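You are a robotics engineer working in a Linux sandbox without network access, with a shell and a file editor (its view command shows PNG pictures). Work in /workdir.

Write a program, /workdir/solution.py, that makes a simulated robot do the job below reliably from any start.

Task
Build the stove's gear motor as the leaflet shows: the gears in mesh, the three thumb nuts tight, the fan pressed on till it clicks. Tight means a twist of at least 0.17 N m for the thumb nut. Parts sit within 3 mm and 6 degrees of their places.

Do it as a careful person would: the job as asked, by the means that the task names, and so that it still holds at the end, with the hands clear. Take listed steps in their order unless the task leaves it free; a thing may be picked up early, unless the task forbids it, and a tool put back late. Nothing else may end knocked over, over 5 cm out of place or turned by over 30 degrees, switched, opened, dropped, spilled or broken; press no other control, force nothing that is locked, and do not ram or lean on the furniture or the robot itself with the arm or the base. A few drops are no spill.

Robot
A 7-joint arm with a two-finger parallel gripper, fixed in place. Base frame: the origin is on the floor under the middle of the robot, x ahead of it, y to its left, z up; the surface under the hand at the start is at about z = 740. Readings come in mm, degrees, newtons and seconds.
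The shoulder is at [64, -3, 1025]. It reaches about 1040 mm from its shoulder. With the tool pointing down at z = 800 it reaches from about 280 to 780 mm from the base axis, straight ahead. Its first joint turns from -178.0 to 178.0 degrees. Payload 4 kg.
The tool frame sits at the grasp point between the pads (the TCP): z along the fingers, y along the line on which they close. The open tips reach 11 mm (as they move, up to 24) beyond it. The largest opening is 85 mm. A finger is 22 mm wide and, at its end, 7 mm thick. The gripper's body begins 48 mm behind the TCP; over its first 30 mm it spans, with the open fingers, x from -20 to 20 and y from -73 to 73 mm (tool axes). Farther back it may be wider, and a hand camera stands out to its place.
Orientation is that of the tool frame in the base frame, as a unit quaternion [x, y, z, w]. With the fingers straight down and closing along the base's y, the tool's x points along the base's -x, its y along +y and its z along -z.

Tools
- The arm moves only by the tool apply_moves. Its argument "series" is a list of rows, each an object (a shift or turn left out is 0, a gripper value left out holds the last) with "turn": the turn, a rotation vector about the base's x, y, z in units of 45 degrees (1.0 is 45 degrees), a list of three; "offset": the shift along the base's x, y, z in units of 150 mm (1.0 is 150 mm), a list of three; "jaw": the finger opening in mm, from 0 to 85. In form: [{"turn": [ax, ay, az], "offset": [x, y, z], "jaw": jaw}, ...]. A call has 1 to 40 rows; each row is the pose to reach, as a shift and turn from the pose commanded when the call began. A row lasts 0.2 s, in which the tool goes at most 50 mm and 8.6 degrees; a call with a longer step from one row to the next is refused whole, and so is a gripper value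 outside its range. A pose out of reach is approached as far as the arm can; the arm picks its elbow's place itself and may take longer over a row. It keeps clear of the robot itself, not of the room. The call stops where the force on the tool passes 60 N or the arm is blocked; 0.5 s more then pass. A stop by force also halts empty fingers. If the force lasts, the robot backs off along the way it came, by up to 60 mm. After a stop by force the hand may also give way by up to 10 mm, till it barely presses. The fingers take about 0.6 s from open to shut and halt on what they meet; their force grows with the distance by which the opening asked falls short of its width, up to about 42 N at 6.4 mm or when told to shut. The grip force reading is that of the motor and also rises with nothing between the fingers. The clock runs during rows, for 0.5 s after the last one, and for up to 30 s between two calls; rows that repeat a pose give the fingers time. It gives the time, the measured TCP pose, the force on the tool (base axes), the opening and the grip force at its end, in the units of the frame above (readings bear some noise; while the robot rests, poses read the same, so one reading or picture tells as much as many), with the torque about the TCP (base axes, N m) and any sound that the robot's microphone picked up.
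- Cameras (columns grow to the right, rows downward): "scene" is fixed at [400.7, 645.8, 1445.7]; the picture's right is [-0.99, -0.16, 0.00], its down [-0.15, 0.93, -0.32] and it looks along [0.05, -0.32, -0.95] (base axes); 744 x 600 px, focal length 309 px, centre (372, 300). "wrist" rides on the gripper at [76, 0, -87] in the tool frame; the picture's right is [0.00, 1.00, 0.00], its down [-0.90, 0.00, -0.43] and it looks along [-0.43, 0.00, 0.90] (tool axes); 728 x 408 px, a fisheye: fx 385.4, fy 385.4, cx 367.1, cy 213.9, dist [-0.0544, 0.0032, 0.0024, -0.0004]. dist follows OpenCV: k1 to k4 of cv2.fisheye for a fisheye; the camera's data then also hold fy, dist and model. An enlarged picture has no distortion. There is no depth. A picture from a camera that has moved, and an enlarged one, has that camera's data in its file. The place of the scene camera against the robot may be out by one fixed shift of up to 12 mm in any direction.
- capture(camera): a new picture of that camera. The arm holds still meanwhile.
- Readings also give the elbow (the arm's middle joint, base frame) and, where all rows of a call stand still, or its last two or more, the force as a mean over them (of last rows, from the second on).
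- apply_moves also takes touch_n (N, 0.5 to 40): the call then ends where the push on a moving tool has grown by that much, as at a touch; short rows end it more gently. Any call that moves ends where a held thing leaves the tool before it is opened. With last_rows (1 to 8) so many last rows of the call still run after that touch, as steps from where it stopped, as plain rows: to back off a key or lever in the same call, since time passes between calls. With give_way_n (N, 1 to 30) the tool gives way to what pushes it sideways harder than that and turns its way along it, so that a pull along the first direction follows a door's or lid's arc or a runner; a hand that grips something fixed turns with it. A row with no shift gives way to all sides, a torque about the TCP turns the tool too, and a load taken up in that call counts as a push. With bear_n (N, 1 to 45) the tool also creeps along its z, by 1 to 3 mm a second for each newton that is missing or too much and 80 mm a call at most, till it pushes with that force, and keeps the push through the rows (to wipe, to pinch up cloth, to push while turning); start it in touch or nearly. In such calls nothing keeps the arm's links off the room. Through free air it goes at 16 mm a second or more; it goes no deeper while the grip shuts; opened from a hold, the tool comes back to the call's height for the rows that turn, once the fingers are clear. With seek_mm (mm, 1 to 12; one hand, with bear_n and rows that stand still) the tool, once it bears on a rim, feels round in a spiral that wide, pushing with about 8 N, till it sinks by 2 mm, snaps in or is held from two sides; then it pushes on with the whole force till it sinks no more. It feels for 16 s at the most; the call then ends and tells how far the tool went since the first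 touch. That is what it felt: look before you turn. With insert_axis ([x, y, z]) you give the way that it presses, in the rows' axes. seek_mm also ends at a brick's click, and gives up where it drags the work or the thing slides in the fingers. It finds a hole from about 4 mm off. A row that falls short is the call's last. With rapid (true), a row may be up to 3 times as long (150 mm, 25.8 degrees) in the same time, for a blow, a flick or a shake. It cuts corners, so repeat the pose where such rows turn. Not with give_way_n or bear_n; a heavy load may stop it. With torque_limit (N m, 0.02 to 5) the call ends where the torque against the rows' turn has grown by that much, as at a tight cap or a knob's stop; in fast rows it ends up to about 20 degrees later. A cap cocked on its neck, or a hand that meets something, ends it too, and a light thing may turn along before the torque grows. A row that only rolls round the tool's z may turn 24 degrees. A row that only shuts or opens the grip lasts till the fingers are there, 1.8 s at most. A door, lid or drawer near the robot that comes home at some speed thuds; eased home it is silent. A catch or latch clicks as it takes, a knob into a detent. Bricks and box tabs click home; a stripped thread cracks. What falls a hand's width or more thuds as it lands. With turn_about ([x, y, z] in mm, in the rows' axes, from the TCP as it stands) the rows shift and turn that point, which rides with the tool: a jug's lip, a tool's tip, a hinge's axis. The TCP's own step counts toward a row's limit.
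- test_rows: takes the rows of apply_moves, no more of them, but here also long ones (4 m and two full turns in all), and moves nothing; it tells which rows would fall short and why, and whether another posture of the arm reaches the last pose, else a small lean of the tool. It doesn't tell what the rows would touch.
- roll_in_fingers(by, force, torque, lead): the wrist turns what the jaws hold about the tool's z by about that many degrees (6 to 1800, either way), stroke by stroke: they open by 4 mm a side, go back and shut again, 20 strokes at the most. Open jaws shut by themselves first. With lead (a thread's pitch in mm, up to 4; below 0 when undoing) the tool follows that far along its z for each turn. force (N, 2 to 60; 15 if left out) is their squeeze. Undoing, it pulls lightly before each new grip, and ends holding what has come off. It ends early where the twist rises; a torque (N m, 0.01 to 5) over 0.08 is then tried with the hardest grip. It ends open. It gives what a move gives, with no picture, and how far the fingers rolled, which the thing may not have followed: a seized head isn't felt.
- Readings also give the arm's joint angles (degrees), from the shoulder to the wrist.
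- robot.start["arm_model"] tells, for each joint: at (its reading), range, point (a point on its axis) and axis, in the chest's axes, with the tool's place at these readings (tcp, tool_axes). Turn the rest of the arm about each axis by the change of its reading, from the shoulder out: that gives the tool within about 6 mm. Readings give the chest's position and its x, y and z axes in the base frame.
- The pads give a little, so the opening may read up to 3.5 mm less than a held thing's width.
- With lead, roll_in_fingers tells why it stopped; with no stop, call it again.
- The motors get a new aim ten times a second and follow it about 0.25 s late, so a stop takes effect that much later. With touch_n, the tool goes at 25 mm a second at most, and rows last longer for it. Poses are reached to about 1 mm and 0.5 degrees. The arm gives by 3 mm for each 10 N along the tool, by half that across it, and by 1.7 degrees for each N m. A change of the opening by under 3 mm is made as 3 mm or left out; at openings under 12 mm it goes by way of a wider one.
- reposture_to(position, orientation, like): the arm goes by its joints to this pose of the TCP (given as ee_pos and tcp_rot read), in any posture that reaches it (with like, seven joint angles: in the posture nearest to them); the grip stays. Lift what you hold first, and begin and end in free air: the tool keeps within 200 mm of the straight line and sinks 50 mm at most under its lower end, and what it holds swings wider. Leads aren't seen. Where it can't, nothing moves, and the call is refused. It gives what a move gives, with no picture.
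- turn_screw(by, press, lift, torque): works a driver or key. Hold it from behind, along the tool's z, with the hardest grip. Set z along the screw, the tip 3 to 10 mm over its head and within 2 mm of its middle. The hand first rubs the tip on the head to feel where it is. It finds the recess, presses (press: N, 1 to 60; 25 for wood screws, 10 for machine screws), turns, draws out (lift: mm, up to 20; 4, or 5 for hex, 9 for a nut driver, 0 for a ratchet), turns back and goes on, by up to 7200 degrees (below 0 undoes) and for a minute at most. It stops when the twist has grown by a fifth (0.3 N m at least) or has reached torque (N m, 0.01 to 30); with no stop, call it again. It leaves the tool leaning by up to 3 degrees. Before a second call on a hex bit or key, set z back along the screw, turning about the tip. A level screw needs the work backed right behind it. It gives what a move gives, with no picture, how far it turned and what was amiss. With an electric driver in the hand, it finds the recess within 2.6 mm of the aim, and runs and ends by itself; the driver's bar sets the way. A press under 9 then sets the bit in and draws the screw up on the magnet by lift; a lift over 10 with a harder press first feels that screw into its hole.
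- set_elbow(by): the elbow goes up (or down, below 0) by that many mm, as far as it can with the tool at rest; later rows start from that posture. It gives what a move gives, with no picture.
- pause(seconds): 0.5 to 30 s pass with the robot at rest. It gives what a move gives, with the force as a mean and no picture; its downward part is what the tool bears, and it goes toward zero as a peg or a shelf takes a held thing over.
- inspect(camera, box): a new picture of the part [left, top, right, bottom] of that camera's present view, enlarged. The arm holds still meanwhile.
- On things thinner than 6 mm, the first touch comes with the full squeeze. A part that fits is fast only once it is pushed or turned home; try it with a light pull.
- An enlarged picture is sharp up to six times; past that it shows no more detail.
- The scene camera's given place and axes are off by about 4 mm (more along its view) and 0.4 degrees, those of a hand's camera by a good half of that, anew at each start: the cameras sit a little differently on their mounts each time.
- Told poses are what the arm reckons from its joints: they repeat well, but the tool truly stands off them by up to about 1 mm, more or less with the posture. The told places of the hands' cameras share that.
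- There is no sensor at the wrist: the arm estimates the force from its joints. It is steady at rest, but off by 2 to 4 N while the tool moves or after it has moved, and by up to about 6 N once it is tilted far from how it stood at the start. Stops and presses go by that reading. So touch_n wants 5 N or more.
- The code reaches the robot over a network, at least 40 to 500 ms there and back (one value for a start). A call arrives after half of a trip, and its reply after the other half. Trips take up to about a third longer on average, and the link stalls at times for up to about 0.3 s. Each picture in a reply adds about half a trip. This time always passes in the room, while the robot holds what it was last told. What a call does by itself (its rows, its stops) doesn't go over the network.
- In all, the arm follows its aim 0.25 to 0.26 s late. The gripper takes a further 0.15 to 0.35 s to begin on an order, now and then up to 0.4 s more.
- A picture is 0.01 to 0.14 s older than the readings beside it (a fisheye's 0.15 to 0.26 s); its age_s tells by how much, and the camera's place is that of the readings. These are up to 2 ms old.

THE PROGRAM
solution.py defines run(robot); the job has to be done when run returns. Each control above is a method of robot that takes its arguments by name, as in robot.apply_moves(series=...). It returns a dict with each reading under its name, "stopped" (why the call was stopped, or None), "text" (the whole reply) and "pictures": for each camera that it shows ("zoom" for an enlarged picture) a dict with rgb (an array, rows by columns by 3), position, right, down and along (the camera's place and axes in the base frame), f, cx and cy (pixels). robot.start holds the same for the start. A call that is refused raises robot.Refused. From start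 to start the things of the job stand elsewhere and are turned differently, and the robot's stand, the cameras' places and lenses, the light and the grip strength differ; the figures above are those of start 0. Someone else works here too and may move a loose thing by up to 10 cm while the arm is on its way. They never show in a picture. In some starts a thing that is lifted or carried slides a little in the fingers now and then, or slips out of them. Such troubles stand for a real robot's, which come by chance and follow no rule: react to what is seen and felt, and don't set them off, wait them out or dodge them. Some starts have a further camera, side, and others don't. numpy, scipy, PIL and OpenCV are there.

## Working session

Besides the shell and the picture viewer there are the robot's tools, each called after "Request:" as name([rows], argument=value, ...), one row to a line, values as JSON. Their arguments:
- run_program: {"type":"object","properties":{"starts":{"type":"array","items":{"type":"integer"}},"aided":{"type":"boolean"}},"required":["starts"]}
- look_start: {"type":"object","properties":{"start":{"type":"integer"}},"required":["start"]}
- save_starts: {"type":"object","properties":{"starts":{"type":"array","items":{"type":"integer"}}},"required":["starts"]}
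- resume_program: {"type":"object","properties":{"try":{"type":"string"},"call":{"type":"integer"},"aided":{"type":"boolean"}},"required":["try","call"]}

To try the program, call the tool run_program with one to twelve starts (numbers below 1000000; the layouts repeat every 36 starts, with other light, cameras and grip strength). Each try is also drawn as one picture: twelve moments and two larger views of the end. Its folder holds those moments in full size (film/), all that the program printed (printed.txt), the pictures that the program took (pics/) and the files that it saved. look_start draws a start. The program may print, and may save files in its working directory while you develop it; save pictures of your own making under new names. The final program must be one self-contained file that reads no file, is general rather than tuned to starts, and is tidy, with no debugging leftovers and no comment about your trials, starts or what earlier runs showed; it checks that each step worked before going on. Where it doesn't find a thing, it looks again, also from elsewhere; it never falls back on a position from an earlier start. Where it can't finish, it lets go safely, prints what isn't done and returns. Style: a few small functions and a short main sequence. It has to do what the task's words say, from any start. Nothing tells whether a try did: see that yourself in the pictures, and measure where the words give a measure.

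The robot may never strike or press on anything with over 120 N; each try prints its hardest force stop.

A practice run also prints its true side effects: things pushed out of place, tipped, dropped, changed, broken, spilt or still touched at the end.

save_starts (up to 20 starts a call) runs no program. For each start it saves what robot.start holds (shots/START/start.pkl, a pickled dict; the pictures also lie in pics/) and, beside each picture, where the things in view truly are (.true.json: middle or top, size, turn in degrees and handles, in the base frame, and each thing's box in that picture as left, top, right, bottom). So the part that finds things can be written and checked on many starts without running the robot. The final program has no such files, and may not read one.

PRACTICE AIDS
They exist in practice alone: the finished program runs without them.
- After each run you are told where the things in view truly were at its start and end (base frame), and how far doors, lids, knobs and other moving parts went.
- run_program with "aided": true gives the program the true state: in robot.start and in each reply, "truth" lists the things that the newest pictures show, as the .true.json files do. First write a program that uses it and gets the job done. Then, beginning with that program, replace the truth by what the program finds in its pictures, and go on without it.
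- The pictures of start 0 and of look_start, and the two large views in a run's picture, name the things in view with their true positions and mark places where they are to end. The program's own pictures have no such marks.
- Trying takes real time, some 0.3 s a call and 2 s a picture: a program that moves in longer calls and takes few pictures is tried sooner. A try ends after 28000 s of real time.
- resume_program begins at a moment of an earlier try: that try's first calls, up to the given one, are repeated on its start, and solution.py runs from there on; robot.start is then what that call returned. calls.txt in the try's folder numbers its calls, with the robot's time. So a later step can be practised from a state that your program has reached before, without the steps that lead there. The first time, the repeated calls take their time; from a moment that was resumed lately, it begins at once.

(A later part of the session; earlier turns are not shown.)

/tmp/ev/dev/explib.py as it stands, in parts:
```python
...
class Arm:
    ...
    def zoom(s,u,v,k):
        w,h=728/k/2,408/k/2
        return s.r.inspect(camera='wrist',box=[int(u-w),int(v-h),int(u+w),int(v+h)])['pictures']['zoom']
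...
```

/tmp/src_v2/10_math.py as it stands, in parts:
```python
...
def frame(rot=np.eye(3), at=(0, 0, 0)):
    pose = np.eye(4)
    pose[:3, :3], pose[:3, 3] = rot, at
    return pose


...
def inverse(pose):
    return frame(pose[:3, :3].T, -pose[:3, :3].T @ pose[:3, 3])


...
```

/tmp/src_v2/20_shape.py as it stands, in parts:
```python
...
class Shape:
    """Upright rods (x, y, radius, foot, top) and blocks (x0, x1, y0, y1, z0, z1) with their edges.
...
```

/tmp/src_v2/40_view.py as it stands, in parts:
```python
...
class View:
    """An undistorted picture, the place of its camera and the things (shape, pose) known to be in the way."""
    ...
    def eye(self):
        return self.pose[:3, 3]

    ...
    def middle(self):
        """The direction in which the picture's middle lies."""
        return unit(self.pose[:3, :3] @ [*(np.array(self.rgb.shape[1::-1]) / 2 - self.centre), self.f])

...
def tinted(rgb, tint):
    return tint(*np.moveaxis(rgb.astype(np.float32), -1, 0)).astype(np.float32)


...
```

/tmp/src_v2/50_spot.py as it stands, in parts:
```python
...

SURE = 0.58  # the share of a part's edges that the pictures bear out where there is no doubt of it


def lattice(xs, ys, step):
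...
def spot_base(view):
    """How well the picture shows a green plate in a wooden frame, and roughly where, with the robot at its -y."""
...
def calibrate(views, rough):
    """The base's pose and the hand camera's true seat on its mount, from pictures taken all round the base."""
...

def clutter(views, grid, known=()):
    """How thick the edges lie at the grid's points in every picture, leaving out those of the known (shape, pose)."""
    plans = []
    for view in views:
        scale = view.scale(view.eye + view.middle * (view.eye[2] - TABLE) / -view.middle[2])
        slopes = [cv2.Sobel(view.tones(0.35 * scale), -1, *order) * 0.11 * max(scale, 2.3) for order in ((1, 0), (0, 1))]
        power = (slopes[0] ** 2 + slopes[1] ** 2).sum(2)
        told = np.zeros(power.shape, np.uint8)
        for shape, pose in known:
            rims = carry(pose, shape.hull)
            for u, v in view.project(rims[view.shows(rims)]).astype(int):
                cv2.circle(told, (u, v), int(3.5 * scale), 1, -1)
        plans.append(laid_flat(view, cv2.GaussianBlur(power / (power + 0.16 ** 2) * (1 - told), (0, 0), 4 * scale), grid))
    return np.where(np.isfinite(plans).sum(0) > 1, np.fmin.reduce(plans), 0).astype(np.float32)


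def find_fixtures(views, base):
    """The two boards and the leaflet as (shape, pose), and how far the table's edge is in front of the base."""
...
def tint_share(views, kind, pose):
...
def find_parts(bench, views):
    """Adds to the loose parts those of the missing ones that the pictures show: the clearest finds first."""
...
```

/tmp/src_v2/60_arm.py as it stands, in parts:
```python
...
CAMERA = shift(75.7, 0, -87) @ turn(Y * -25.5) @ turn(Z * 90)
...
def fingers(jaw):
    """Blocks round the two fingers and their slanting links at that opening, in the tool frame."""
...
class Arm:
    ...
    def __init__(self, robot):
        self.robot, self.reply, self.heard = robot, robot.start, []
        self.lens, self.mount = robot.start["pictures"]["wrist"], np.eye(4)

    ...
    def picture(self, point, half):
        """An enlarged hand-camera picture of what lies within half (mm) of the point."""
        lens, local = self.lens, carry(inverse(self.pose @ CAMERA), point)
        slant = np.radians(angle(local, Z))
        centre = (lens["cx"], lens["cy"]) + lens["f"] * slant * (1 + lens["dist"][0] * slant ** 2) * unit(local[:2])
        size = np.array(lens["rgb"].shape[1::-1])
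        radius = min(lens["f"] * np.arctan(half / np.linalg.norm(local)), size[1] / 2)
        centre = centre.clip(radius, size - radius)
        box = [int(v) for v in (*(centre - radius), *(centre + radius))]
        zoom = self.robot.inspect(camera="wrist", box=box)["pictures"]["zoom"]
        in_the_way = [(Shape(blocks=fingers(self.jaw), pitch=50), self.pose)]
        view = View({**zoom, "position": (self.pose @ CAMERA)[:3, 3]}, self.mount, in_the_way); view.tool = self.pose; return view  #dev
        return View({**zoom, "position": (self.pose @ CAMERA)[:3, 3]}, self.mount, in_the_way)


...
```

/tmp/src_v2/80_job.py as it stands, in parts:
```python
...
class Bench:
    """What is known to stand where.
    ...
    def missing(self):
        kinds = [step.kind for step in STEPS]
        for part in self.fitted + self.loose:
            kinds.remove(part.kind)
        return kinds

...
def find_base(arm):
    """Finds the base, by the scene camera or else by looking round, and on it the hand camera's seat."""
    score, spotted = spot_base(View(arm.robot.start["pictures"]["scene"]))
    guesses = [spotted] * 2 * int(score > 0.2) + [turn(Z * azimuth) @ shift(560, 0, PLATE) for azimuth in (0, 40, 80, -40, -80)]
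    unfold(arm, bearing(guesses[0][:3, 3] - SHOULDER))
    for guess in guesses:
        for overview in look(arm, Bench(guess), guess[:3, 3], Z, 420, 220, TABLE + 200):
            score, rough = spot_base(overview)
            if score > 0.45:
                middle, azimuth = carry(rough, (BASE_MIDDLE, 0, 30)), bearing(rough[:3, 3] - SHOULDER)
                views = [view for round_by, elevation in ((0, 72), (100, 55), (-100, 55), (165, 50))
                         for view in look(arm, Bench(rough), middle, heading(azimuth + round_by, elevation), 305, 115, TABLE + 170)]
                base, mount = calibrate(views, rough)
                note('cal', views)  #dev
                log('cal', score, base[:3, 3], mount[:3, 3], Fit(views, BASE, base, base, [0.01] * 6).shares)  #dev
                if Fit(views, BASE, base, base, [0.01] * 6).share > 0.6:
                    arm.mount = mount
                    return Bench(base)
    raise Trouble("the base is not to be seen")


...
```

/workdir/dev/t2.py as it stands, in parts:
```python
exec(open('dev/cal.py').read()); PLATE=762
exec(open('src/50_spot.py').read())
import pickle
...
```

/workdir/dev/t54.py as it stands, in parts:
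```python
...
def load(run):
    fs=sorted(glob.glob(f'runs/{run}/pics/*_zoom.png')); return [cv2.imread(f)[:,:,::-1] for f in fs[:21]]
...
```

```bash
cd /workdir; cp -r src /tmp/src_v3; python - <<'E'
def sub(f,old,new):
    s=open(f).read(); assert s.count(old)>=1,(f,old); open(f,'w').write(s.replace(old,new))
sub('src/50_spot.py','''def clutter(views''','''def white_balance(view):
    """Gains for red, green and blue that undo the picture's colour cast, going by the pine of the table and the boards."""
    gains = (PINE / np.median(view.rgb[tinted(view.rgb, wooden) > 0], 0)) ** 0.75
    return (gains / gains[1]).clip(0.85, 1.18)


def clutter(views''')
sub('src/50_spot.py','''where there is no doubt of it
''','''where there is no doubt of it
PINE = np.array([216, 189, 143])  # the wood's colour in neutral light
''')
sub('src/60_arm.py','''self.lens, self.mount = robot.start["pictures"]["wrist"], np.eye(4)''','''self.lens, self.mount, self.gains = robot.start["pictures"]["wrist"], np.eye(4), np.ones(3)''')
sub('src/60_arm.py','''        in_the_way = [(Shape''','''        rgb = np.rint(zoom["rgb"] * self.gains).clip(0, 255).astype(np.uint8)
        in_the_way = [(Shape''')
sub('src/60_arm.py','''View({**zoom, "position"''','''View({**zoom, "rgb": rgb, "position"''')
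sub('src/80_job.py','''                    arm.mount = mount
''','''                    arm.mount, arm.gains = mount, white_balance(overview)
''')
sub('src/80_job.py','''and on it the hand camera's seat."""''','''and on it the hand camera's seat and colour cast."""''')
E
cat dev/t8.py dev/par.sh; cat runs/037_start218/pics/006_zoom.json; python - <<'E'
import pickle
s=pickle.load(open('/workdir/shots/218/start.pkl','rb')); print(s['ee_pos'],s['tcp_rot'],{k:v for k,v in s['pictures']['wrist'].items() if k!='rgb'})
E
```

```text
"full find_parts"
exec(open('dev/ds.py').read())
def DEBUG(spot,part,th): LOG.append((spot,part,th))
runs=ALL[int(sys.argv[1])::2] if sys.argv[1].isdigit() else sys.argv[1].split(',')
for run in runs:
    D,b=survey_set(run); t0=time.time(); LOG=[]
    find_parts(b,D['survey']); found=b.loose
    out=[f'MISS {k.name} t{tl}' for k,c,tl in D['parts'] if not any(f.kind is k and right(k,f.pose,c,tl) for f in found)]
    for f in found:
        m=f.middle; k,c,tl=min(D['parts'],key=lambda p:np.linalg.norm(p[1]-m))
        if k is not f.kind or not right(k,f.pose,c,tl): out.append(f'FALSE {f.kind.name} {f.share:.2f} t{tilt(f.pose):.0f} near {k.name} {np.linalg.norm(c-m):.0f}')
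    print(run,len(found),f'{time.time()-t0:.0f}s sp',[sum(t==i for _,_,t in LOG) for i in (0,1)],*out,*[f'low:{f.kind.name} {f.share:.2f}/{f.fit.crosswise:.2f}/{tint_share(f.views,f.kind,f.pose):.1f}' for f in found if f.share<.6 or f.fit.crosswise<.5 or tint_share(f.views,f.kind,f.pose)<.45],
      *{f'rej:{o.kind.name} {o.share:.2f}/{o.fit.crosswise:.2f}' for sp,o,_ in LOG if o and all(np.linalg.norm(o.middle-f.middle)>6 or f.kind is not o.kind for f in found)},flush=True)
export OMP_NUM_THREADS=1 OPENBLAS_NUM_THREADS=1
(python $1 $2 > view/o1.txt 2>&1 & python $1 $3 > view/o2.txt 2>&1; wait); cat view/o1.txt view/o2.txt | sed 's/np.float64//g'
{"position": [436.3, 342.9, 1183.5], "right": [0.6433, -0.7655, 0.0048], "down": [-0.7572, -0.6353, 0.1525], "along": [-0.1136, -0.1017, -0.9883], "f": 587.9, "cx": 367.8, "cy": 431.0, "age_s": 0.173}[327.4, 184.7, 1134.3] [0.0, 1.0, 0.0, 0.0] {'position': array([ 251.6,  185.7, 1220.6]), 'right': array([-1.0e-04,  1.0e+00, -1.4e-03]), 'down': array([9.034e-01, 7.000e-04, 4.288e-01]), 'along': array([ 0.4288, -0.0012, -0.9034]), 'f': 385.4, 'cx': 367.1, 'cy': 213.9, 'fy': 385.4, 'dist': array([-0.0544,  0.0032,  0.0024, -0.0004]), 'model': 'fisheye', 'age_s': 0.205}
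```

```bash
cd /workdir; cat > dev/t55.py <<'E'
"survey of a stripped run, from its pics, with and without the balance"
exec(open('dev/ds.py').read())
import json
run=sys.argv[1]; s=pickle.load(open(f"shots/{run.split('start')[1]}/start.pkl",'rb'))
tool=frame(Rotation.from_quat(s['tcp_rot']).as_matrix(),s['ee_pos']); off=s['pictures']['wrist']['position']-(tool@CAMERA)[:3,3]
def load(f,g,mount):
    c={k:np.array(v) for k,v in json.load(open(f)).items()}; c['position']=c['position']-off
    c['rgb']=np.rint(cv2.imread(f[:-4]+'png')[:,:,::-1]*g).clip(0,255).astype(np.uint8); v=View(c,mount)
    v.screens=[(Shape(blocks=fingers(85),pitch=50),v.told@inverse(CAMERA))]; return v
fs=sorted(glob.glob(f'runs/{run}/pics/*_zoom.json')); I=np.eye(4)
over=load(fs[0],1,I); base,mount=calibrate([load(f,1,I) for f in fs[1:5]],spot_base(over)[1]); G=white_balance(over); print('gains',G)
for g in (G,1):
    V=[load(f,g,mount) for f in fs[5:21]]; b=Bench(base); b.fixtures,b.front=find_fixtures(V,base); find_parts(b,V)
    print([f'{p.kind.name} {p.share:.2f}/{tint_share(p.views,p.kind,p.pose):.1f} {p.middle.round().astype(int).tolist()}' for p in b.loose],'MISSING',[k.name for k in b.missing()],flush=True)
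E
sed -e 's/^runs=.*/runs=[r for r in ALL if r[:3] in ("031","034")][int(sys.argv[1])::2]/' -e 's/t0=time.time(); LOG=\[\]/t0=time.time(); LOG=[]; G=white_balance(D["cal"][0]); [setattr(v,"rgb",np.rint(v.rgb*G).clip(0,255).astype(np.uint8)) for v in D["survey"]]; print(G,end=" ")/' dev/t8.py > dev/t56.py
export OMP_NUM_THREADS=1 OPENBLAS_NUM_THREADS=1
(python dev/t55.py 037_start218; timeout 400 python dev/t56.py 0) > /tmp/o1.txt 2>&1 &
timeout 500 python dev/t56.py 1 > /tmp/o2.txt 2>&1 &
wait; cat /tmp/o1.txt /tmp/o2.txt
```

```text
Still running in the background as job /tmp/bash_jobs.1000/6b83397ba3eb (pid 14123).
```

```bash
cat /tmp/o1.txt /tmp/o2.txt
```

```text
gains [0.92 1.   1.11]
['brass gear 0.91/0.5 [73, 592, 758]', 'rotor 0.78/0.6 [227, 494, 792]', 'coil 0.84/0.8 [378, 198, 754]', 'bush 0.81/0.8 [207, 407, 759]', 'output gear 0.82/0.8 [306, 651, 780]', 'sleeve 0.89/1.0 [268, 326, 765]', 'sleeve 0.91/1.0 [194, 693, 765]', 'bridge 0.81/1.0 [586, 268, 759]', 'nut 0.69/1.0 [646, -151, 747]', 'nylon gear 0.88/1.0 [550, 436, 753]', 'nut 0.76/1.0 [748, -23, 750]', 'nut 0.76/0.5 [669, -13, 759]', 'top plate 0.84/1.0 [685, 171, 774]', 'sleeve 0.89/1.0 [374, 292, 765]', 'fan 0.74/1.0 [806, 43, 761]'] MISSING []
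['brass gear 0.91/0.6 [73, 592, 758]', 'rotor 0.78/0.5 [227, 494, 792]', 'coil 0.83/0.8 [378, 198, 754]', 'bush 0.80/1.0 [207, 407, 759]', 'output gear 0.82/0.7 [306, 651, 780]', 'sleeve 0.89/1.0 [268, 326, 765]', 'sleeve 0.91/1.0 [194, 693, 765]', 'nut 0.68/1.0 [646, -151, 747]', 'bridge 0.81/1.0 [586, 268, 759]', 'nut 0.76/1.0 [748, -23, 751]', 'nut 0.75/0.5 [669, -13, 759]', 'top plate 0.84/1.0 [685, 171, 774]', 'sleeve 0.89/1.0 [374, 292, 765]', 'fan 0.74/1.0 [806, 43, 761]'] MISSING ['nylon gear']
[0.98 1.   1.02] 031_start100 15 196s sp [44, 13]
[1.02 1.   1.03] 031_start52 15 98s sp [27, 0]
[0.99 1.   1.04] 031_start58 15 77s sp [27, 0] rej:sleeve 0.52/0.33
[0.97 1.   1.02] 031_start70 15 131s sp [24, 1]
```

```bash
cd /workdir; pkill -f t56.py; sh dev/final.sh | grep -v 'unused local'; cp solution.py dev/final_v4.py; diff dev/final_v3.py solution.py
```

```text
undefined []
unused ['_', 'run']
unused attrs [] []
lines 1604 long [] []
562a563
> PINE = np.array([216, 189, 143])  # the wood's colour in neutral light
629a631,636
> def white_balance(view):
>     """Gains for red, green and blue that undo the picture's colour cast, going by the pine of the table and the boards."""
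>     gains = (PINE / np.median(view.rgb[tinted(view.rgb, wooden) > 0], 0)) ** 0.75
>     return (gains / gains[1]).clip(0.85, 1.18)
> 
> 
836c843
<         self.lens, self.mount = robot.start["pictures"]["wrist"], np.eye(4)
---
>         self.lens, self.mount, self.gains = robot.start["pictures"]["wrist"], np.eye(4), np.ones(3)
909a917
>         rgb = np.rint(zoom["rgb"] * self.gains).clip(0, 255).astype(np.uint8)
911c919
<         return View({**zoom, "position": (self.pose @ CAMERA)[:3, 3]}, self.mount, in_the_way)
---
>         return View({**zoom, "rgb": rgb, "position": (self.pose @ CAMERA)[:3, 3]}, self.mount, in_the_way)
1198c1206
<     """Finds the base, by the scene camera or else by looking round, and on it the hand camera's seat."""
---
>     """Finds the base, by the scene camera or else by looking round, and on it the hand camera's seat and colour cast."""
1211c1219
<                     arm.mount = mount
---
>                     arm.mount, arm.gains = mount, white_balance(overview)
```

Request:
run_program(starts=[311,301,302,231,233,254], aided=false)

```text
start 311: the program ran to its end; ended at 1816 s after 533 calls; force stops 0; side effects: none; picture: runs/039_start311/film.png
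truly, at the start (base frame, mm): flanged bush middle [502.0, 583.0, 747.0], turned -137.0 degrees; output gear middle [233.0, 500.0, 792.0], turned 161.0 degrees; brass gear middle [317.0, 395.0, 770.0], turned 22.0 degrees; nylon gear middle [462.0, 270.0, 753.0], turned 89.0 degrees; spacer sleeve middle [364.0, 311.0, 765.0], turned 134.0 degrees; spacer sleeve middle [370.0, 236.0, 765.0], turned -15.0 degrees; spacer sleeve middle [561.0, 553.0, 765.0], turned 45.0 degrees; motor rotor middle [559.0, 239.0, 780.0], turned 139.0 degrees; top plate middle [911.0, 177.0, 775.0], turned -55.0 degrees; motor coil middle [499.0, 164.0, 754.0], turned 68.0 degrees; bearing bridge middle [938.0, -32.0, 759.0], turned 133.0 degrees; thumb nut middle [741.0, -106.0, 747.0], turned 85.0 degrees; thumb nut middle [590.0, 129.0, 747.0], turned 166.0 degrees; thumb nut middle [644.0, 189.0, 747.0], turned 86.0 degrees; cooling fan middle [682.0, 74.0, 750.0], turned 164.0 degrees
truly, at the end (base frame, mm): output gear middle [577.0, 357.0, 807.0], turned 114.0 degrees; brass gear middle [603.0, 331.0, 796.0], turned -42.0 degrees; nylon gear middle [628.0, 306.0, 801.0], turned 96.0 degrees; spacer sleeve middle [683.0, 313.0, 789.0], turned 119.0 degrees; spacer sleeve middle [621.0, 251.0, 789.0], turned -15.0 degrees; spacer sleeve middle [546.0, 388.0, 789.0], turned 0.0 degrees; motor rotor middle [652.0, 282.0, 835.0], turned 154.0 degrees; top plate middle [603.0, 330.0, 826.0], turned -45.0 degrees; motor coil middle [663.0, 271.0, 839.0], turned -45.0 degrees; bearing bridge middle [652.0, 282.0, 842.0], turned 135.0 degrees; thumb nut middle [546.0, 388.0, 830.0], turned 153.0 degrees; thumb nut middle [683.0, 313.0, 865.0], turned 179.0 degrees; thumb nut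 middle [621.0, 251.0, 865.0], turned -150.0 degrees; cooling fan middle [652.0, 282.0, 876.0], turned -180.0 degrees; parts board middle [870.0, 111.0, 752.0], turned -55.0 degrees; gear motor leaflet middle [848.0, 569.0, 873.0], turned -44.0 degrees
The gear motor is built.

start 301: the program ran to its end; ended at 1899 s after 642 calls; force stops 0; side effects: none; picture: runs/039_start301/film.png
truly, at the start (base frame, mm): flanged bush middle [327.0, 393.0, 759.0], turned -77.0 degrees; output gear middle [500.0, 347.0, 781.0], turned 67.0 degrees; brass gear middle [430.0, 271.0, 759.0], turned 131.0 degrees; nylon gear middle [457.0, 61.0, 753.0], turned 169.0 degrees; spacer sleeve middle [262.0, 311.0, 765.0], turned -88.0 degrees; spacer sleeve middle [551.0, 425.0, 748.0], turned -51.0 degrees; spacer sleeve middle [462.0, 446.0, 777.0], turned -120.0 degrees; motor rotor middle [363.0, 197.0, 780.0], turned 69.0 degrees; top plate middle [826.0, -10.0, 775.0], turned -54.0 degrees; motor coil middle [714.0, 261.0, 754.0], turned -138.0 degrees; bearing bridge middle [596.0, 21.0, 759.0], turned -172.0 degrees; thumb nut middle [899.0, 100.0, 747.0], turned 68.0 degrees; thumb nut middle [646.0, -149.0, 747.0], turned -20.0 degrees; thumb nut middle [845.0, -219.0, 752.0], turned -82.0 degrees; cooling fan middle [898.0, -148.0, 762.0], turned -115.0 degrees
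truly, at the end (base frame, mm): output gear middle [577.0, 215.0, 807.0], turned 60.0 degrees; brass gear middle [603.0, 189.0, 796.0], turned 88.0 degrees; nylon gear middle [628.0, 164.0, 801.0], turned -177.0 degrees; spacer sleeve middle [683.0, 172.0, 789.0], turned -133.0 degrees; spacer sleeve middle [621.0, 109.0, 789.0], turned -15.0 degrees; spacer sleeve middle [546.0, 247.0, 789.0], turned -165.0 degrees; motor rotor middle [652.0, 141.0, 835.0], turned 83.0 degrees; top plate middle [603.0, 190.0, 826.0], turned -45.0 degrees; motor coil middle [662.0, 131.0, 839.0], turned -45.0 degrees; bearing bridge middle [652.0, 141.0, 842.0], turned -45.0 degrees; thumb nut middle [683.0, 171.0, 865.0], turned 86.0 degrees; thumb nut middle [621.0, 109.0, 865.0], turned -5.0 degrees; thumb nut middle [546.0, 246.0, 830.0], turned 81.0 degrees; cooling fan middle [652.0, 141.0, 876.0], turned -105.0 degrees; parts board middle [786.0, -79.0, 752.0], turned -53.0 degrees; gear motor leaflet middle [773.0, 434.0, 873.0], turned -40.0 degrees
The gear motor is built.

start 302: the program ran to its end; ended at 1634 s after 554 calls; force stops 0; side effects: none; picture: runs/039_start302/film.png
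truly, at the start (base frame, mm): flanged bush middle [524.0, 541.0, 747.0], turned 80.0 degrees; output gear middle [229.0, 689.0, 781.0], turned 39.0 degrees; brass gear middle [469.0, 453.0, 762.0], turned 177.0 degrees; nylon gear middle [180.0, 399.0, 753.0], turned 37.0 degrees; spacer sleeve middle [181.0, 564.0, 777.0], turned -82.0 degrees; spacer sleeve middle [409.0, 523.0, 777.0], turned -60.0 degrees; spacer sleeve middle [188.0, 525.0, 777.0], turned -137.0 degrees; motor rotor middle [469.0, 228.0, 780.0], turned 5.0 degrees; top plate middle [816.0, 188.0, 775.0], turned -48.0 degrees; motor coil middle [660.0, 388.0, 754.0], turned 116.0 degrees; bearing bridge middle [693.0, -12.0, 766.0], turned -116.0 degrees; thumb nut middle [754.0, -146.0, 747.0], turned -2.0 degrees; thumb nut middle [846.0, -38.0, 747.0], turned 90.0 degrees; thumb nut middle [726.0, 342.0, 747.0], turned 42.0 degrees; cooling fan middle [484.0, 105.0, 750.0], turned -143.0 degrees; peg board middle [307.0, 513.0, 761.0], turned -45.0 degrees
truly, at the end (base frame, mm): output gear middle [507.0, 357.0, 806.0], turned 10.0 degrees; brass gear middle [532.0, 331.0, 796.0], turned 26.0 degrees; nylon gear middle [558.0, 305.0, 801.0], turned 10.0 degrees; spacer sleeve middle [550.0, 251.0, 789.0], turned -128.0 degrees; spacer sleeve middle [475.0, 388.0, 789.0], turned -121.0 degrees; spacer sleeve middle [612.0, 313.0, 789.0], turned 178.0 degrees; motor rotor middle [582.0, 282.0, 835.0], turned 20.0 degrees; top plate middle [533.0, 331.0, 826.0], turned -45.0 degrees; motor coil middle [592.0, 271.0, 839.0], turned -45.0 degrees; bearing bridge middle [582.0, 282.0, 842.0], turned -45.0 degrees; thumb nut middle [475.0, 387.0, 830.0], turned 64.0 degrees; thumb nut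 middle [612.0, 313.0, 865.0], turned 109.0 degrees; thumb nut middle [550.0, 250.0, 865.0], turned 69.0 degrees; cooling fan middle [582.0, 282.0, 876.0], turned -137.0 degrees; parts board middle [783.0, 117.0, 752.0], turned -48.0 degrees; gear motor leaflet middle [816.0, 503.0, 873.0], turned -49.0 degrees
the nut is not where it was; looking again
The gear motor is built.

start 231: the program ran to its end; ended at 1769 s after 589 calls; force stops 0; side effects: none; picture: runs/039_start231/film.png
truly, at the start (base frame, mm): flanged bush middle [619.0, 269.0, 759.0], turned 105.0 degrees; output gear middle [401.0, 239.0, 781.0], turned -58.0 degrees; brass gear middle [331.0, 22.0, 758.0], turned -133.0 degrees; nylon gear middle [607.0, -118.0, 753.0], turned 173.0 degrees; spacer sleeve middle [402.0, -25.0, 765.0], turned -62.0 degrees; spacer sleeve middle [363.0, 309.0, 765.0], turned 135.0 degrees; spacer sleeve middle [561.0, 156.0, 777.0], turned -150.0 degrees; motor rotor middle [382.0, -117.0, 780.0], turned -47.0 degrees; top plate middle [609.0, -439.0, 775.0], turned -88.0 degrees; motor coil middle [355.0, -210.0, 754.0], turned 16.0 degrees; bearing bridge middle [569.0, -642.0, 766.0], turned 150.0 degrees; thumb nut middle [283.0, -263.0, 747.0], turned 115.0 degrees; thumb nut middle [464.0, -630.0, 752.0], turned -1.0 degrees; thumb nut middle [608.0, -277.0, 747.0], turned 3.0 degrees; cooling fan middle [304.0, -339.0, 750.0], turned -53.0 degrees
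truly, at the end (base frame, mm): output gear middle [510.0, -106.0, 807.0], turned -138.0 degrees; brass gear middle [510.0, -142.0, 796.0], turned 167.0 degrees; nylon gear middle [510.0, -178.0, 801.0], turned -168.0 degrees; spacer sleeve middle [510.0, -62.0, 789.0], turned -107.0 degrees; spacer sleeve middle [466.0, -212.0, 789.0], turned 61.0 degrees; motor rotor middle [511.0, -212.0, 835.0], turned -33.0 degrees; top plate middle [511.0, -143.0, 826.0], turned -90.0 degrees; motor coil middle [511.0, -227.0, 839.0], turned -91.0 degrees; bearing bridge middle [511.0, -212.0, 842.0], turned -90.0 degrees; thumb nut middle [554.0, -212.0, 865.0], turned 162.0 degrees; thumb nut middle [510.0, -62.0, 830.0], turned 164.0 degrees; thumb nut middle [466.0, -212.0, 865.0], turned 37.0 degrees; cooling fan middle [511.0, -212.0, 876.0], turned -30.0 degrees; parts board middle [538.0, -473.0, 752.0], turned -88.0 degrees; gear motor leaflet middle [805.0, -84.0, 873.0], turned -104.0 degrees
a part slipped from the fingers; looking again
a part slipped from the fingers; looking again
The gear motor is built.

start 233: the program ran to its end; ended at 1654 s after 548 calls; force stops 0; side effects: none; picture: runs/039_start233/film.png
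truly, at the start (base frame, mm): flanged bush middle [430.0, 583.0, 747.0], turned 158.0 degrees; output gear middle [25.0, 571.0, 781.0], turned 115.0 degrees; brass gear middle [475.0, 521.0, 760.0], turned -43.0 degrees; nylon gear middle [226.0, 639.0, 765.0], turned 113.0 degrees; spacer sleeve middle [109.0, 478.0, 765.0], turned 24.0 degrees; spacer sleeve middle [232.0, 491.0, 777.0], turned 163.0 degrees; spacer sleeve middle [138.0, 623.0, 777.0], turned -67.0 degrees; motor rotor middle [310.0, 363.0, 780.0], turned -173.0 degrees; top plate middle [702.0, 261.0, 775.0], turned -47.0 degrees; motor coil middle [445.0, 236.0, 754.0], turned -165.0 degrees; bearing bridge middle [653.0, 66.0, 771.0], turned -83.0 degrees; thumb nut middle [695.0, -63.0, 747.0], turned 49.0 degrees; thumb nut middle [530.0, 119.0, 751.0], turned -55.0 degrees; thumb nut middle [593.0, 408.0, 747.0], turned 128.0 degrees; cooling fan middle [775.0, 26.0, 750.0], turned -29.0 degrees; parts board middle [671.0, 189.0, 752.0], turned -47.0 degrees
truly, at the end (base frame, mm): output gear middle [436.0, 428.0, 807.0], turned 65.0 degrees; brass gear middle [461.0, 402.0, 796.0], turned -106.0 degrees; nylon gear middle [487.0, 376.0, 801.0], turned 73.0 degrees; motor rotor middle [511.0, 353.0, 835.0], turned 172.0 degrees; top plate middle [461.0, 402.0, 826.0], turned -45.0 degrees; motor coil middle [521.0, 344.0, 839.0], turned -44.0 degrees; bearing bridge middle [511.0, 353.0, 842.0], turned -45.0 degrees; thumb nut middle [541.0, 384.0, 865.0], turned 92.0 degrees; thumb nut middle [404.0, 458.0, 830.0], turned 112.0 degrees; thumb nut middle [479.0, 321.0, 865.0], turned 78.0 degrees; cooling fan middle [511.0, 353.0, 876.0], turned 15.0 degrees; gear motor leaflet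 middle [688.0, 573.0, 873.0], turned -40.0 degrees; parts board middle [671.0, 189.0, 752.0], turned -47.0 degrees
The gear motor is built.

start 254: the program ran to its end; ended at 1885 s after 670 calls; force stops 1, the hardest at 60 N; side effects: none; picture: runs/039_start254/film.png
truly, at the start (base frame, mm): flanged bush middle [208.0, 407.0, 759.0], turned -82.0 degrees; output gear middle [307.0, 652.0, 781.0], turned -125.0 degrees; brass gear middle [73.0, 593.0, 758.0], turned -62.0 degrees; nylon gear middle [551.0, 437.0, 753.0], turned -94.0 degrees; spacer sleeve middle [269.0, 327.0, 765.0], turned -50.0 degrees; spacer sleeve middle [375.0, 293.0, 765.0], turned 160.0 degrees; spacer sleeve middle [194.0, 694.0, 765.0], turned 92.0 degrees; motor rotor middle [227.0, 494.0, 792.0], turned 45.0 degrees; top plate middle [686.0, 172.0, 775.0], turned -45.0 degrees; motor coil middle [379.0, 199.0, 754.0], turned 39.0 degrees; bearing bridge middle [587.0, 269.0, 759.0], turned 159.0 degrees; thumb nut middle [749.0, -22.0, 750.0], turned 20.0 degrees; thumb nut middle [647.0, -150.0, 747.0], turned 21.0 degrees; thumb nut middle [670.0, -12.0, 759.0], turned -163.0 degrees; cooling fan middle [807.0, 43.0, 760.0], turned 106.0 degrees; parts board middle [658.0, 99.0, 752.0], turned -45.0 degrees
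truly, at the end (base frame, mm): output gear middle [436.0, 357.0, 806.0], turned -146.0 degrees; brass gear middle [461.0, 331.0, 796.0], turned -159.0 degrees; nylon gear middle [487.0, 305.0, 801.0], turned -98.0 degrees; motor rotor middle [510.0, 282.0, 835.0], turned 102.0 degrees; top plate middle [462.0, 330.0, 826.0], turned -45.0 degrees; motor coil middle [520.0, 271.0, 839.0], turned -45.0 degrees; bearing bridge middle [510.0, 282.0, 842.0], turned 135.0 degrees; thumb nut middle [404.0, 388.0, 830.0], turned -178.0 degrees; thumb nut middle [541.0, 313.0, 865.0], turned 68.0 degrees; thumb nut middle [479.0, 251.0, 865.0], turned -133.0 degrees; cooling fan middle [510.0, 282.0, 876.0], turned 177.0 degrees; parts board middle [658.0, 99.0, 752.0], turned -45.0 degrees; gear motor leaflet middle [626.0, 629.0, 873.0], turned -44.0 degrees; peg board middle [237.0, 513.0, 761.0], turned -45.0 degrees
a part slipped from the fingers; looking again
a part slipped from the fingers; looking again
a part slipped from the fingers; looking again
The gear motor is built.
```

```bash
cd /workdir; cat runs/039_start254/printed.txt; grep -v -E 's (apply_moves|inspect)$' runs/039_start254/calls.txt | head -20; cmp solution.py dev/final_v4.py && echo same
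```

```text
a part slipped from the fingers; looking again
a part slipped from the fingers; looking again
a part slipped from the fingers; looking again
The gear motor is built.
1 8.3 s reposture_to
528 1164.0 s roll_in_fingers
529 1223.8 s roll_in_fingers
530 1276.1 s roll_in_fingers
551 1377.5 s roll_in_fingers
552 1449.4 s roll_in_fingers
553 1489.2 s roll_in_fingers
603 1648.6 s roll_in_fingers
604 1720.8 s roll_in_fingers
605 1760.2 s roll_in_fingers
same
```

View /workdir/runs/039_start254/film.png

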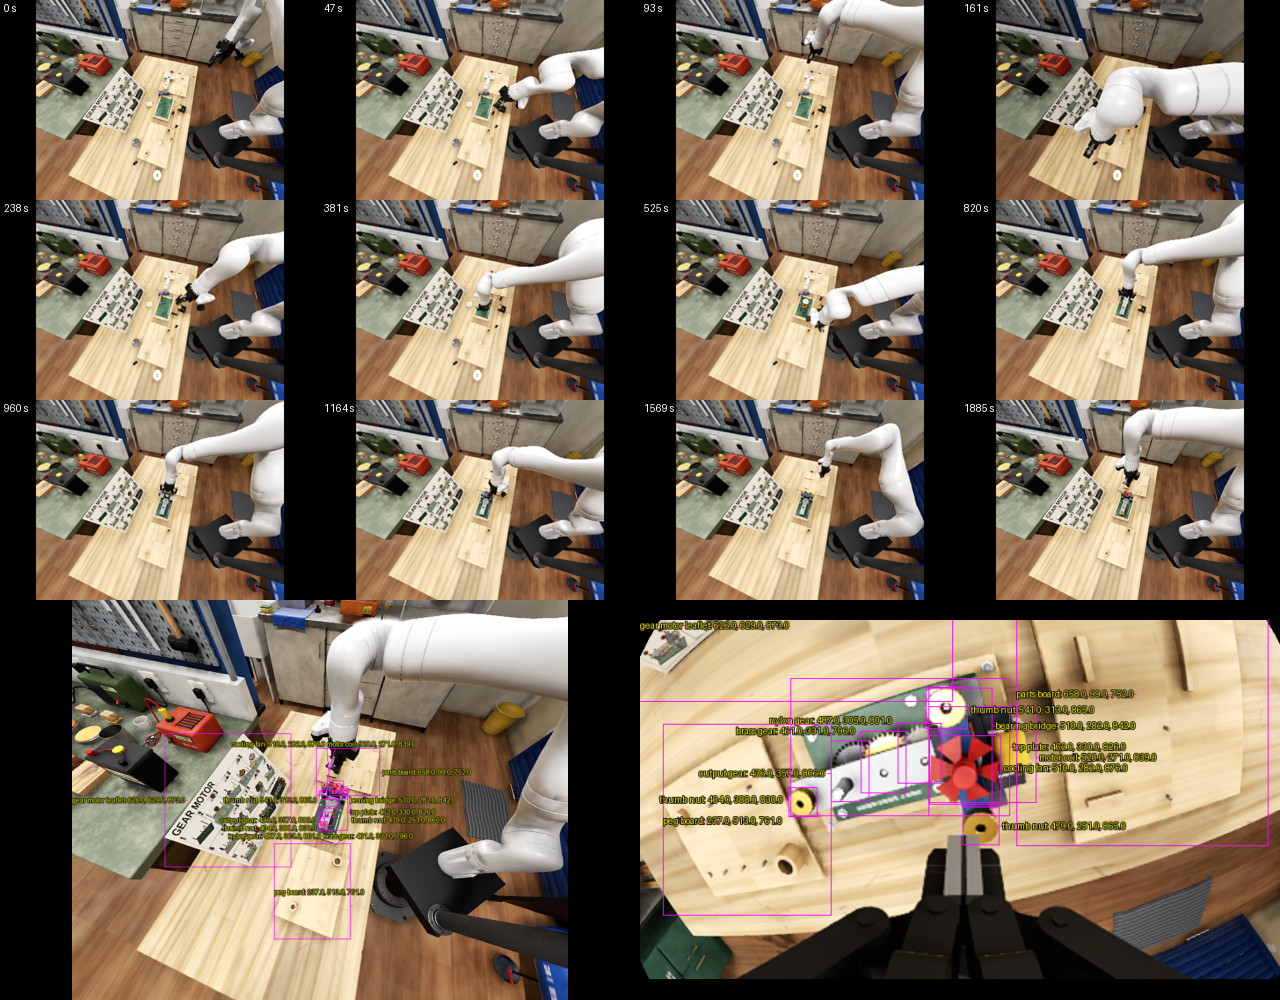

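Request:
run_program(starts=[244,235,256,317], aided=false)

```text
start 244: the program ran to its end; ended at 1579 s after 499 calls; force stops 0; side effects: none; picture: runs/040_start244/film.png
truly, at the start (base frame, mm): flanged bush middle [544.0, 482.0, 759.0], turned 141.0 degrees; output gear middle [415.0, 575.0, 781.0], turned -94.0 degrees; brass gear middle [680.0, 551.0, 758.0], turned -121.0 degrees; nylon gear middle [352.0, 315.0, 753.0], turned 68.0 degrees; spacer sleeve middle [385.0, 475.0, 765.0], turned 90.0 degrees; spacer sleeve middle [513.0, 553.0, 777.0], turned -130.0 degrees; spacer sleeve middle [420.0, 656.0, 765.0], turned -55.0 degrees; motor rotor middle [701.0, 221.0, 780.0], turned -65.0 degrees; top plate middle [620.0, -41.0, 775.0], turned -85.0 degrees; motor coil middle [649.0, 140.0, 764.0], turned 25.0 degrees; bearing bridge middle [378.0, -64.0, 750.0], turned 2.0 degrees; thumb nut middle [371.0, 65.0, 747.0], turned 37.0 degrees; thumb nut middle [498.0, -98.0, 759.0], turned 127.0 degrees; thumb nut middle [401.0, -269.0, 747.0], turned 163.0 degrees; cooling fan middle [441.0, -163.0, 762.0], turned 110.0 degrees; parts board middle [551.0, -78.0, 752.0], turned -85.0 degrees
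truly, at the end (base frame, mm): output gear middle [560.0, 244.0, 806.0], turned -114.0 degrees; brass gear middle [560.0, 208.0, 796.0], turned -105.0 degrees; nylon gear middle [560.0, 172.0, 801.0], turned 46.0 degrees; spacer sleeve middle [560.0, 287.0, 789.0], turned 75.0 degrees; spacer sleeve middle [516.0, 138.0, 789.0], turned -100.0 degrees; motor rotor middle [561.0, 139.0, 835.0], turned -80.0 degrees; top plate middle [561.0, 207.0, 826.0], turned -90.0 degrees; motor coil middle [561.0, 124.0, 839.0], turned -90.0 degrees; bearing bridge middle [561.0, 138.0, 842.0], turned 90.0 degrees; thumb nut middle [516.0, 138.0, 865.0], turned 36.0 degrees; thumb nut middle [604.0, 138.0, 865.0], turned 148.0 degrees; thumb nut middle [560.0, 288.0, 830.0], turned -121.0 degrees; cooling fan middle [561.0, 139.0, 876.0], turned 154.0 degrees; parts board middle [551.0, -78.0, 752.0], turned -85.0 degrees; gear motor leaflet middle [853.0, 96.0, 873.0], turned -90.0 degrees; peg board middle [525.0, 482.0, 761.0], turned -92.0 degrees
The gear motor is built.

start 235: the program ran to its end; ended at 5455 s after 2458 calls; force stops 0; side effects: none; picture: runs/040_start235/film.png
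truly, at the start (base frame, mm): flanged bush middle [439.0, 94.0, 759.0], turned 23.0 degrees; output gear middle [553.0, 194.0, 792.0], turned -77.0 degrees; brass gear middle [622.0, 311.0, 758.0], turned 172.0 degrees; nylon gear middle [533.0, 34.0, 765.0], turned 57.0 degrees; spacer sleeve middle [611.0, -25.0, 765.0], turned 88.0 degrees; spacer sleeve middle [333.0, 38.0, 748.0], turned 164.0 degrees; spacer sleeve middle [381.0, -9.0, 765.0], turned -24.0 degrees; motor rotor middle [386.0, 213.0, 792.0], turned -83.0 degrees; top plate middle [600.0, -392.0, 775.0], turned -97.0 degrees; motor coil middle [414.0, -322.0, 769.0], turned -143.0 degrees; bearing bridge middle [342.0, -182.0, 759.0], turned -93.0 degrees; thumb nut middle [310.0, -404.0, 747.0], turned -113.0 degrees; thumb nut middle [442.0, -250.0, 747.0], turned -15.0 degrees; thumb nut middle [429.0, -144.0, 751.0], turned 23.0 degrees; cooling fan middle [589.0, -550.0, 762.0], turned -122.0 degrees; peg board middle [461.0, 184.0, 761.0], turned -97.0 degrees
truly, at the end (base frame, mm): output gear middle [510.0, -56.0, 807.0], turned -96.0 degrees; brass gear middle [510.0, -92.0, 796.0], turned -11.0 degrees; nylon gear middle [510.0, -129.0, 801.0], turned 97.0 degrees; spacer sleeve middle [510.0, -12.0, 789.0], turned 43.0 degrees; spacer sleeve middle [466.0, -162.0, 789.0], turned 75.0 degrees; spacer sleeve middle [554.0, -162.0, 789.0], turned -39.0 degrees; motor rotor middle [510.0, -162.0, 835.0], turned -113.0 degrees; top plate middle [510.0, -93.0, 826.0], turned -90.0 degrees; motor coil middle [509.0, -177.0, 839.0], turned -90.0 degrees; bearing bridge middle [510.0, -162.0, 842.0], turned -90.0 degrees; thumb nut middle [510.0, -12.0, 830.0], turned -63.0 degrees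; thumb nut middle [554.0, -162.0, 865.0], turned 61.0 degrees; thumb nut middle [466.0, -162.0, 865.0], turned -116.0 degrees; cooling fan middle [510.0, -162.0, 876.0], turned -89.0 degrees; parts board middle [525.0, -415.0, 752.0], turned -97.0 degrees; gear motor leaflet middle [822.0, -42.0, 873.0], turned -92.0 degrees
the arm did not get there (None); looking again
apply_moves was refused: row 1 steps farther than a row can; nothing moved; looking again
apply_moves was refused: row 1 steps farther than a row can; nothing moved; looking again
apply_moves was refused: row 1 steps farther than a row can; nothing moved; looking again
The gear motor is built.

start 256: the program ran to its end; ended at 1714 s after 573 calls; force stops 0; side effects: none; picture: runs/040_start256/film.png
truly, at the start (base frame, mm): flanged bush middle [565.0, 29.0, 747.0], turned 121.0 degrees; output gear middle [565.0, -304.0, 792.0], turned 106.0 degrees; brass gear middle [767.0, -108.0, 758.0], turned 105.0 degrees; nylon gear middle [699.0, -265.0, 753.0], turned -39.0 degrees; spacer sleeve middle [395.0, -118.0, 765.0], turned -40.0 degrees; spacer sleeve middle [492.0, -51.0, 765.0], turned 91.0 degrees; spacer sleeve middle [348.0, -280.0, 765.0], turned 14.0 degrees; motor rotor middle [373.0, -168.0, 780.0], turned -58.0 degrees; top plate middle [222.0, -674.0, 775.0], turned -144.0 degrees; motor coil middle [449.0, -489.0, 761.0], turned -37.0 degrees; bearing bridge middle [252.0, -294.0, 759.0], turned -107.0 degrees; thumb nut middle [154.0, -439.0, 747.0], turned -166.0 degrees; thumb nut middle [62.0, -726.0, 759.0], turned 156.0 degrees; thumb nut middle [59.0, -447.0, 747.0], turned -15.0 degrees; cooling fan middle [-17.0, -598.0, 762.0],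 turned 93.0 degrees; peg board middle [584.0, -154.0, 761.0], turned -135.0 degrees
truly, at the end (base frame, mm): output gear middle [428.0, -365.0, 807.0], turned 87.0 degrees; brass gear middle [402.0, -390.0, 796.0], turned 4.0 degrees; nylon gear middle [376.0, -416.0, 801.0], turned -71.0 degrees; motor rotor middle [353.0, -440.0, 835.0], turned -63.0 degrees; top plate middle [402.0, -391.0, 826.0], turned -135.0 degrees; motor coil middle [343.0, -450.0, 839.0], turned -136.0 degrees; bearing bridge middle [353.0, -440.0, 842.0], turned -135.0 degrees; thumb nut middle [321.0, -408.0, 865.0], turned -165.0 degrees; thumb nut middle [458.0, -334.0, 830.0], turned -152.0 degrees; thumb nut middle [384.0, -471.0, 865.0], turned 14.0 degrees; cooling fan middle [353.0, -440.0, 876.0], turned 133.0 degrees; gear motor leaflet middle [591.0, -649.0, 873.0], turned -139.0 degrees; parts board middle [154.0, -634.0, 752.0], turned -144.0 degrees; peg board middle [584.0, -154.0, 761.0], turned -135.0 degrees
The gear motor is built.

start 317: the program ran to its end; ended at 1720 s after 571 calls; force stops 0; side effects: none; picture: runs/040_start317/film.png
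truly, at the start (base frame, mm): flanged bush middle [311.0, 565.0, 747.0], turned 57.0 degrees; output gear middle [276.0, 716.0, 759.0], turned -135.0 degrees; brass gear middle [252.0, 369.0, 758.0], turned -129.0 degrees; nylon gear middle [575.0, 445.0, 753.0], turned 94.0 degrees; spacer sleeve middle [296.0, 436.0, 765.0], turned 4.0 degrees; spacer sleeve middle [230.0, 423.0, 748.0], turned 28.0 degrees; spacer sleeve middle [186.0, 494.0, 777.0], turned -60.0 degrees; motor rotor middle [352.0, 679.0, 780.0], turned 35.0 degrees; top plate middle [693.0, 228.0, 775.0], turned -47.0 degrees; motor coil middle [447.0, 190.0, 754.0], turned -131.0 degrees; bearing bridge middle [322.0, 274.0, 759.0], turned -125.0 degrees; thumb nut middle [783.0, 106.0, 759.0], turned -134.0 degrees; thumb nut middle [731.0, 42.0, 759.0], turned 79.0 degrees; thumb nut middle [768.0, 7.0, 747.0], turned 10.0 degrees; cooling fan middle [588.0, -17.0, 750.0], turned -177.0 degrees; peg board middle [165.0, 577.0, 761.0], turned -60.0 degrees
truly, at the end (base frame, mm): output gear middle [436.0, 427.0, 806.0], turned 10.0 degrees; brass gear middle [461.0, 402.0, 796.0], turned 155.0 degrees; nylon gear middle [487.0, 376.0, 801.0], turned 103.0 degrees; spacer sleeve middle [479.0, 322.0, 789.0], turned -23.0 degrees; spacer sleeve middle [542.0, 384.0, 789.0], turned -90.0 degrees; motor rotor middle [511.0, 353.0, 835.0], turned 32.0 degrees; top plate middle [462.0, 402.0, 826.0], turned -45.0 degrees; motor coil middle [521.0, 343.0, 839.0], turned -45.0 degrees; bearing bridge middle [510.0, 353.0, 842.0], turned -45.0 degrees; thumb nut middle [479.0, 321.0, 865.0], turned -157.0 degrees; thumb nut middle [541.0, 384.0, 865.0], turned 124.0 degrees; thumb nut middle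 [404.0, 458.0, 830.0], turned 75.0 degrees; cooling fan middle [511.0, 353.0, 876.0], turned -137.0 degrees; parts board middle [662.0, 156.0, 752.0], turned -47.0 degrees; gear motor leaflet middle [624.0, 652.0, 873.0], turned -39.0 degrees
The gear motor is built.
```

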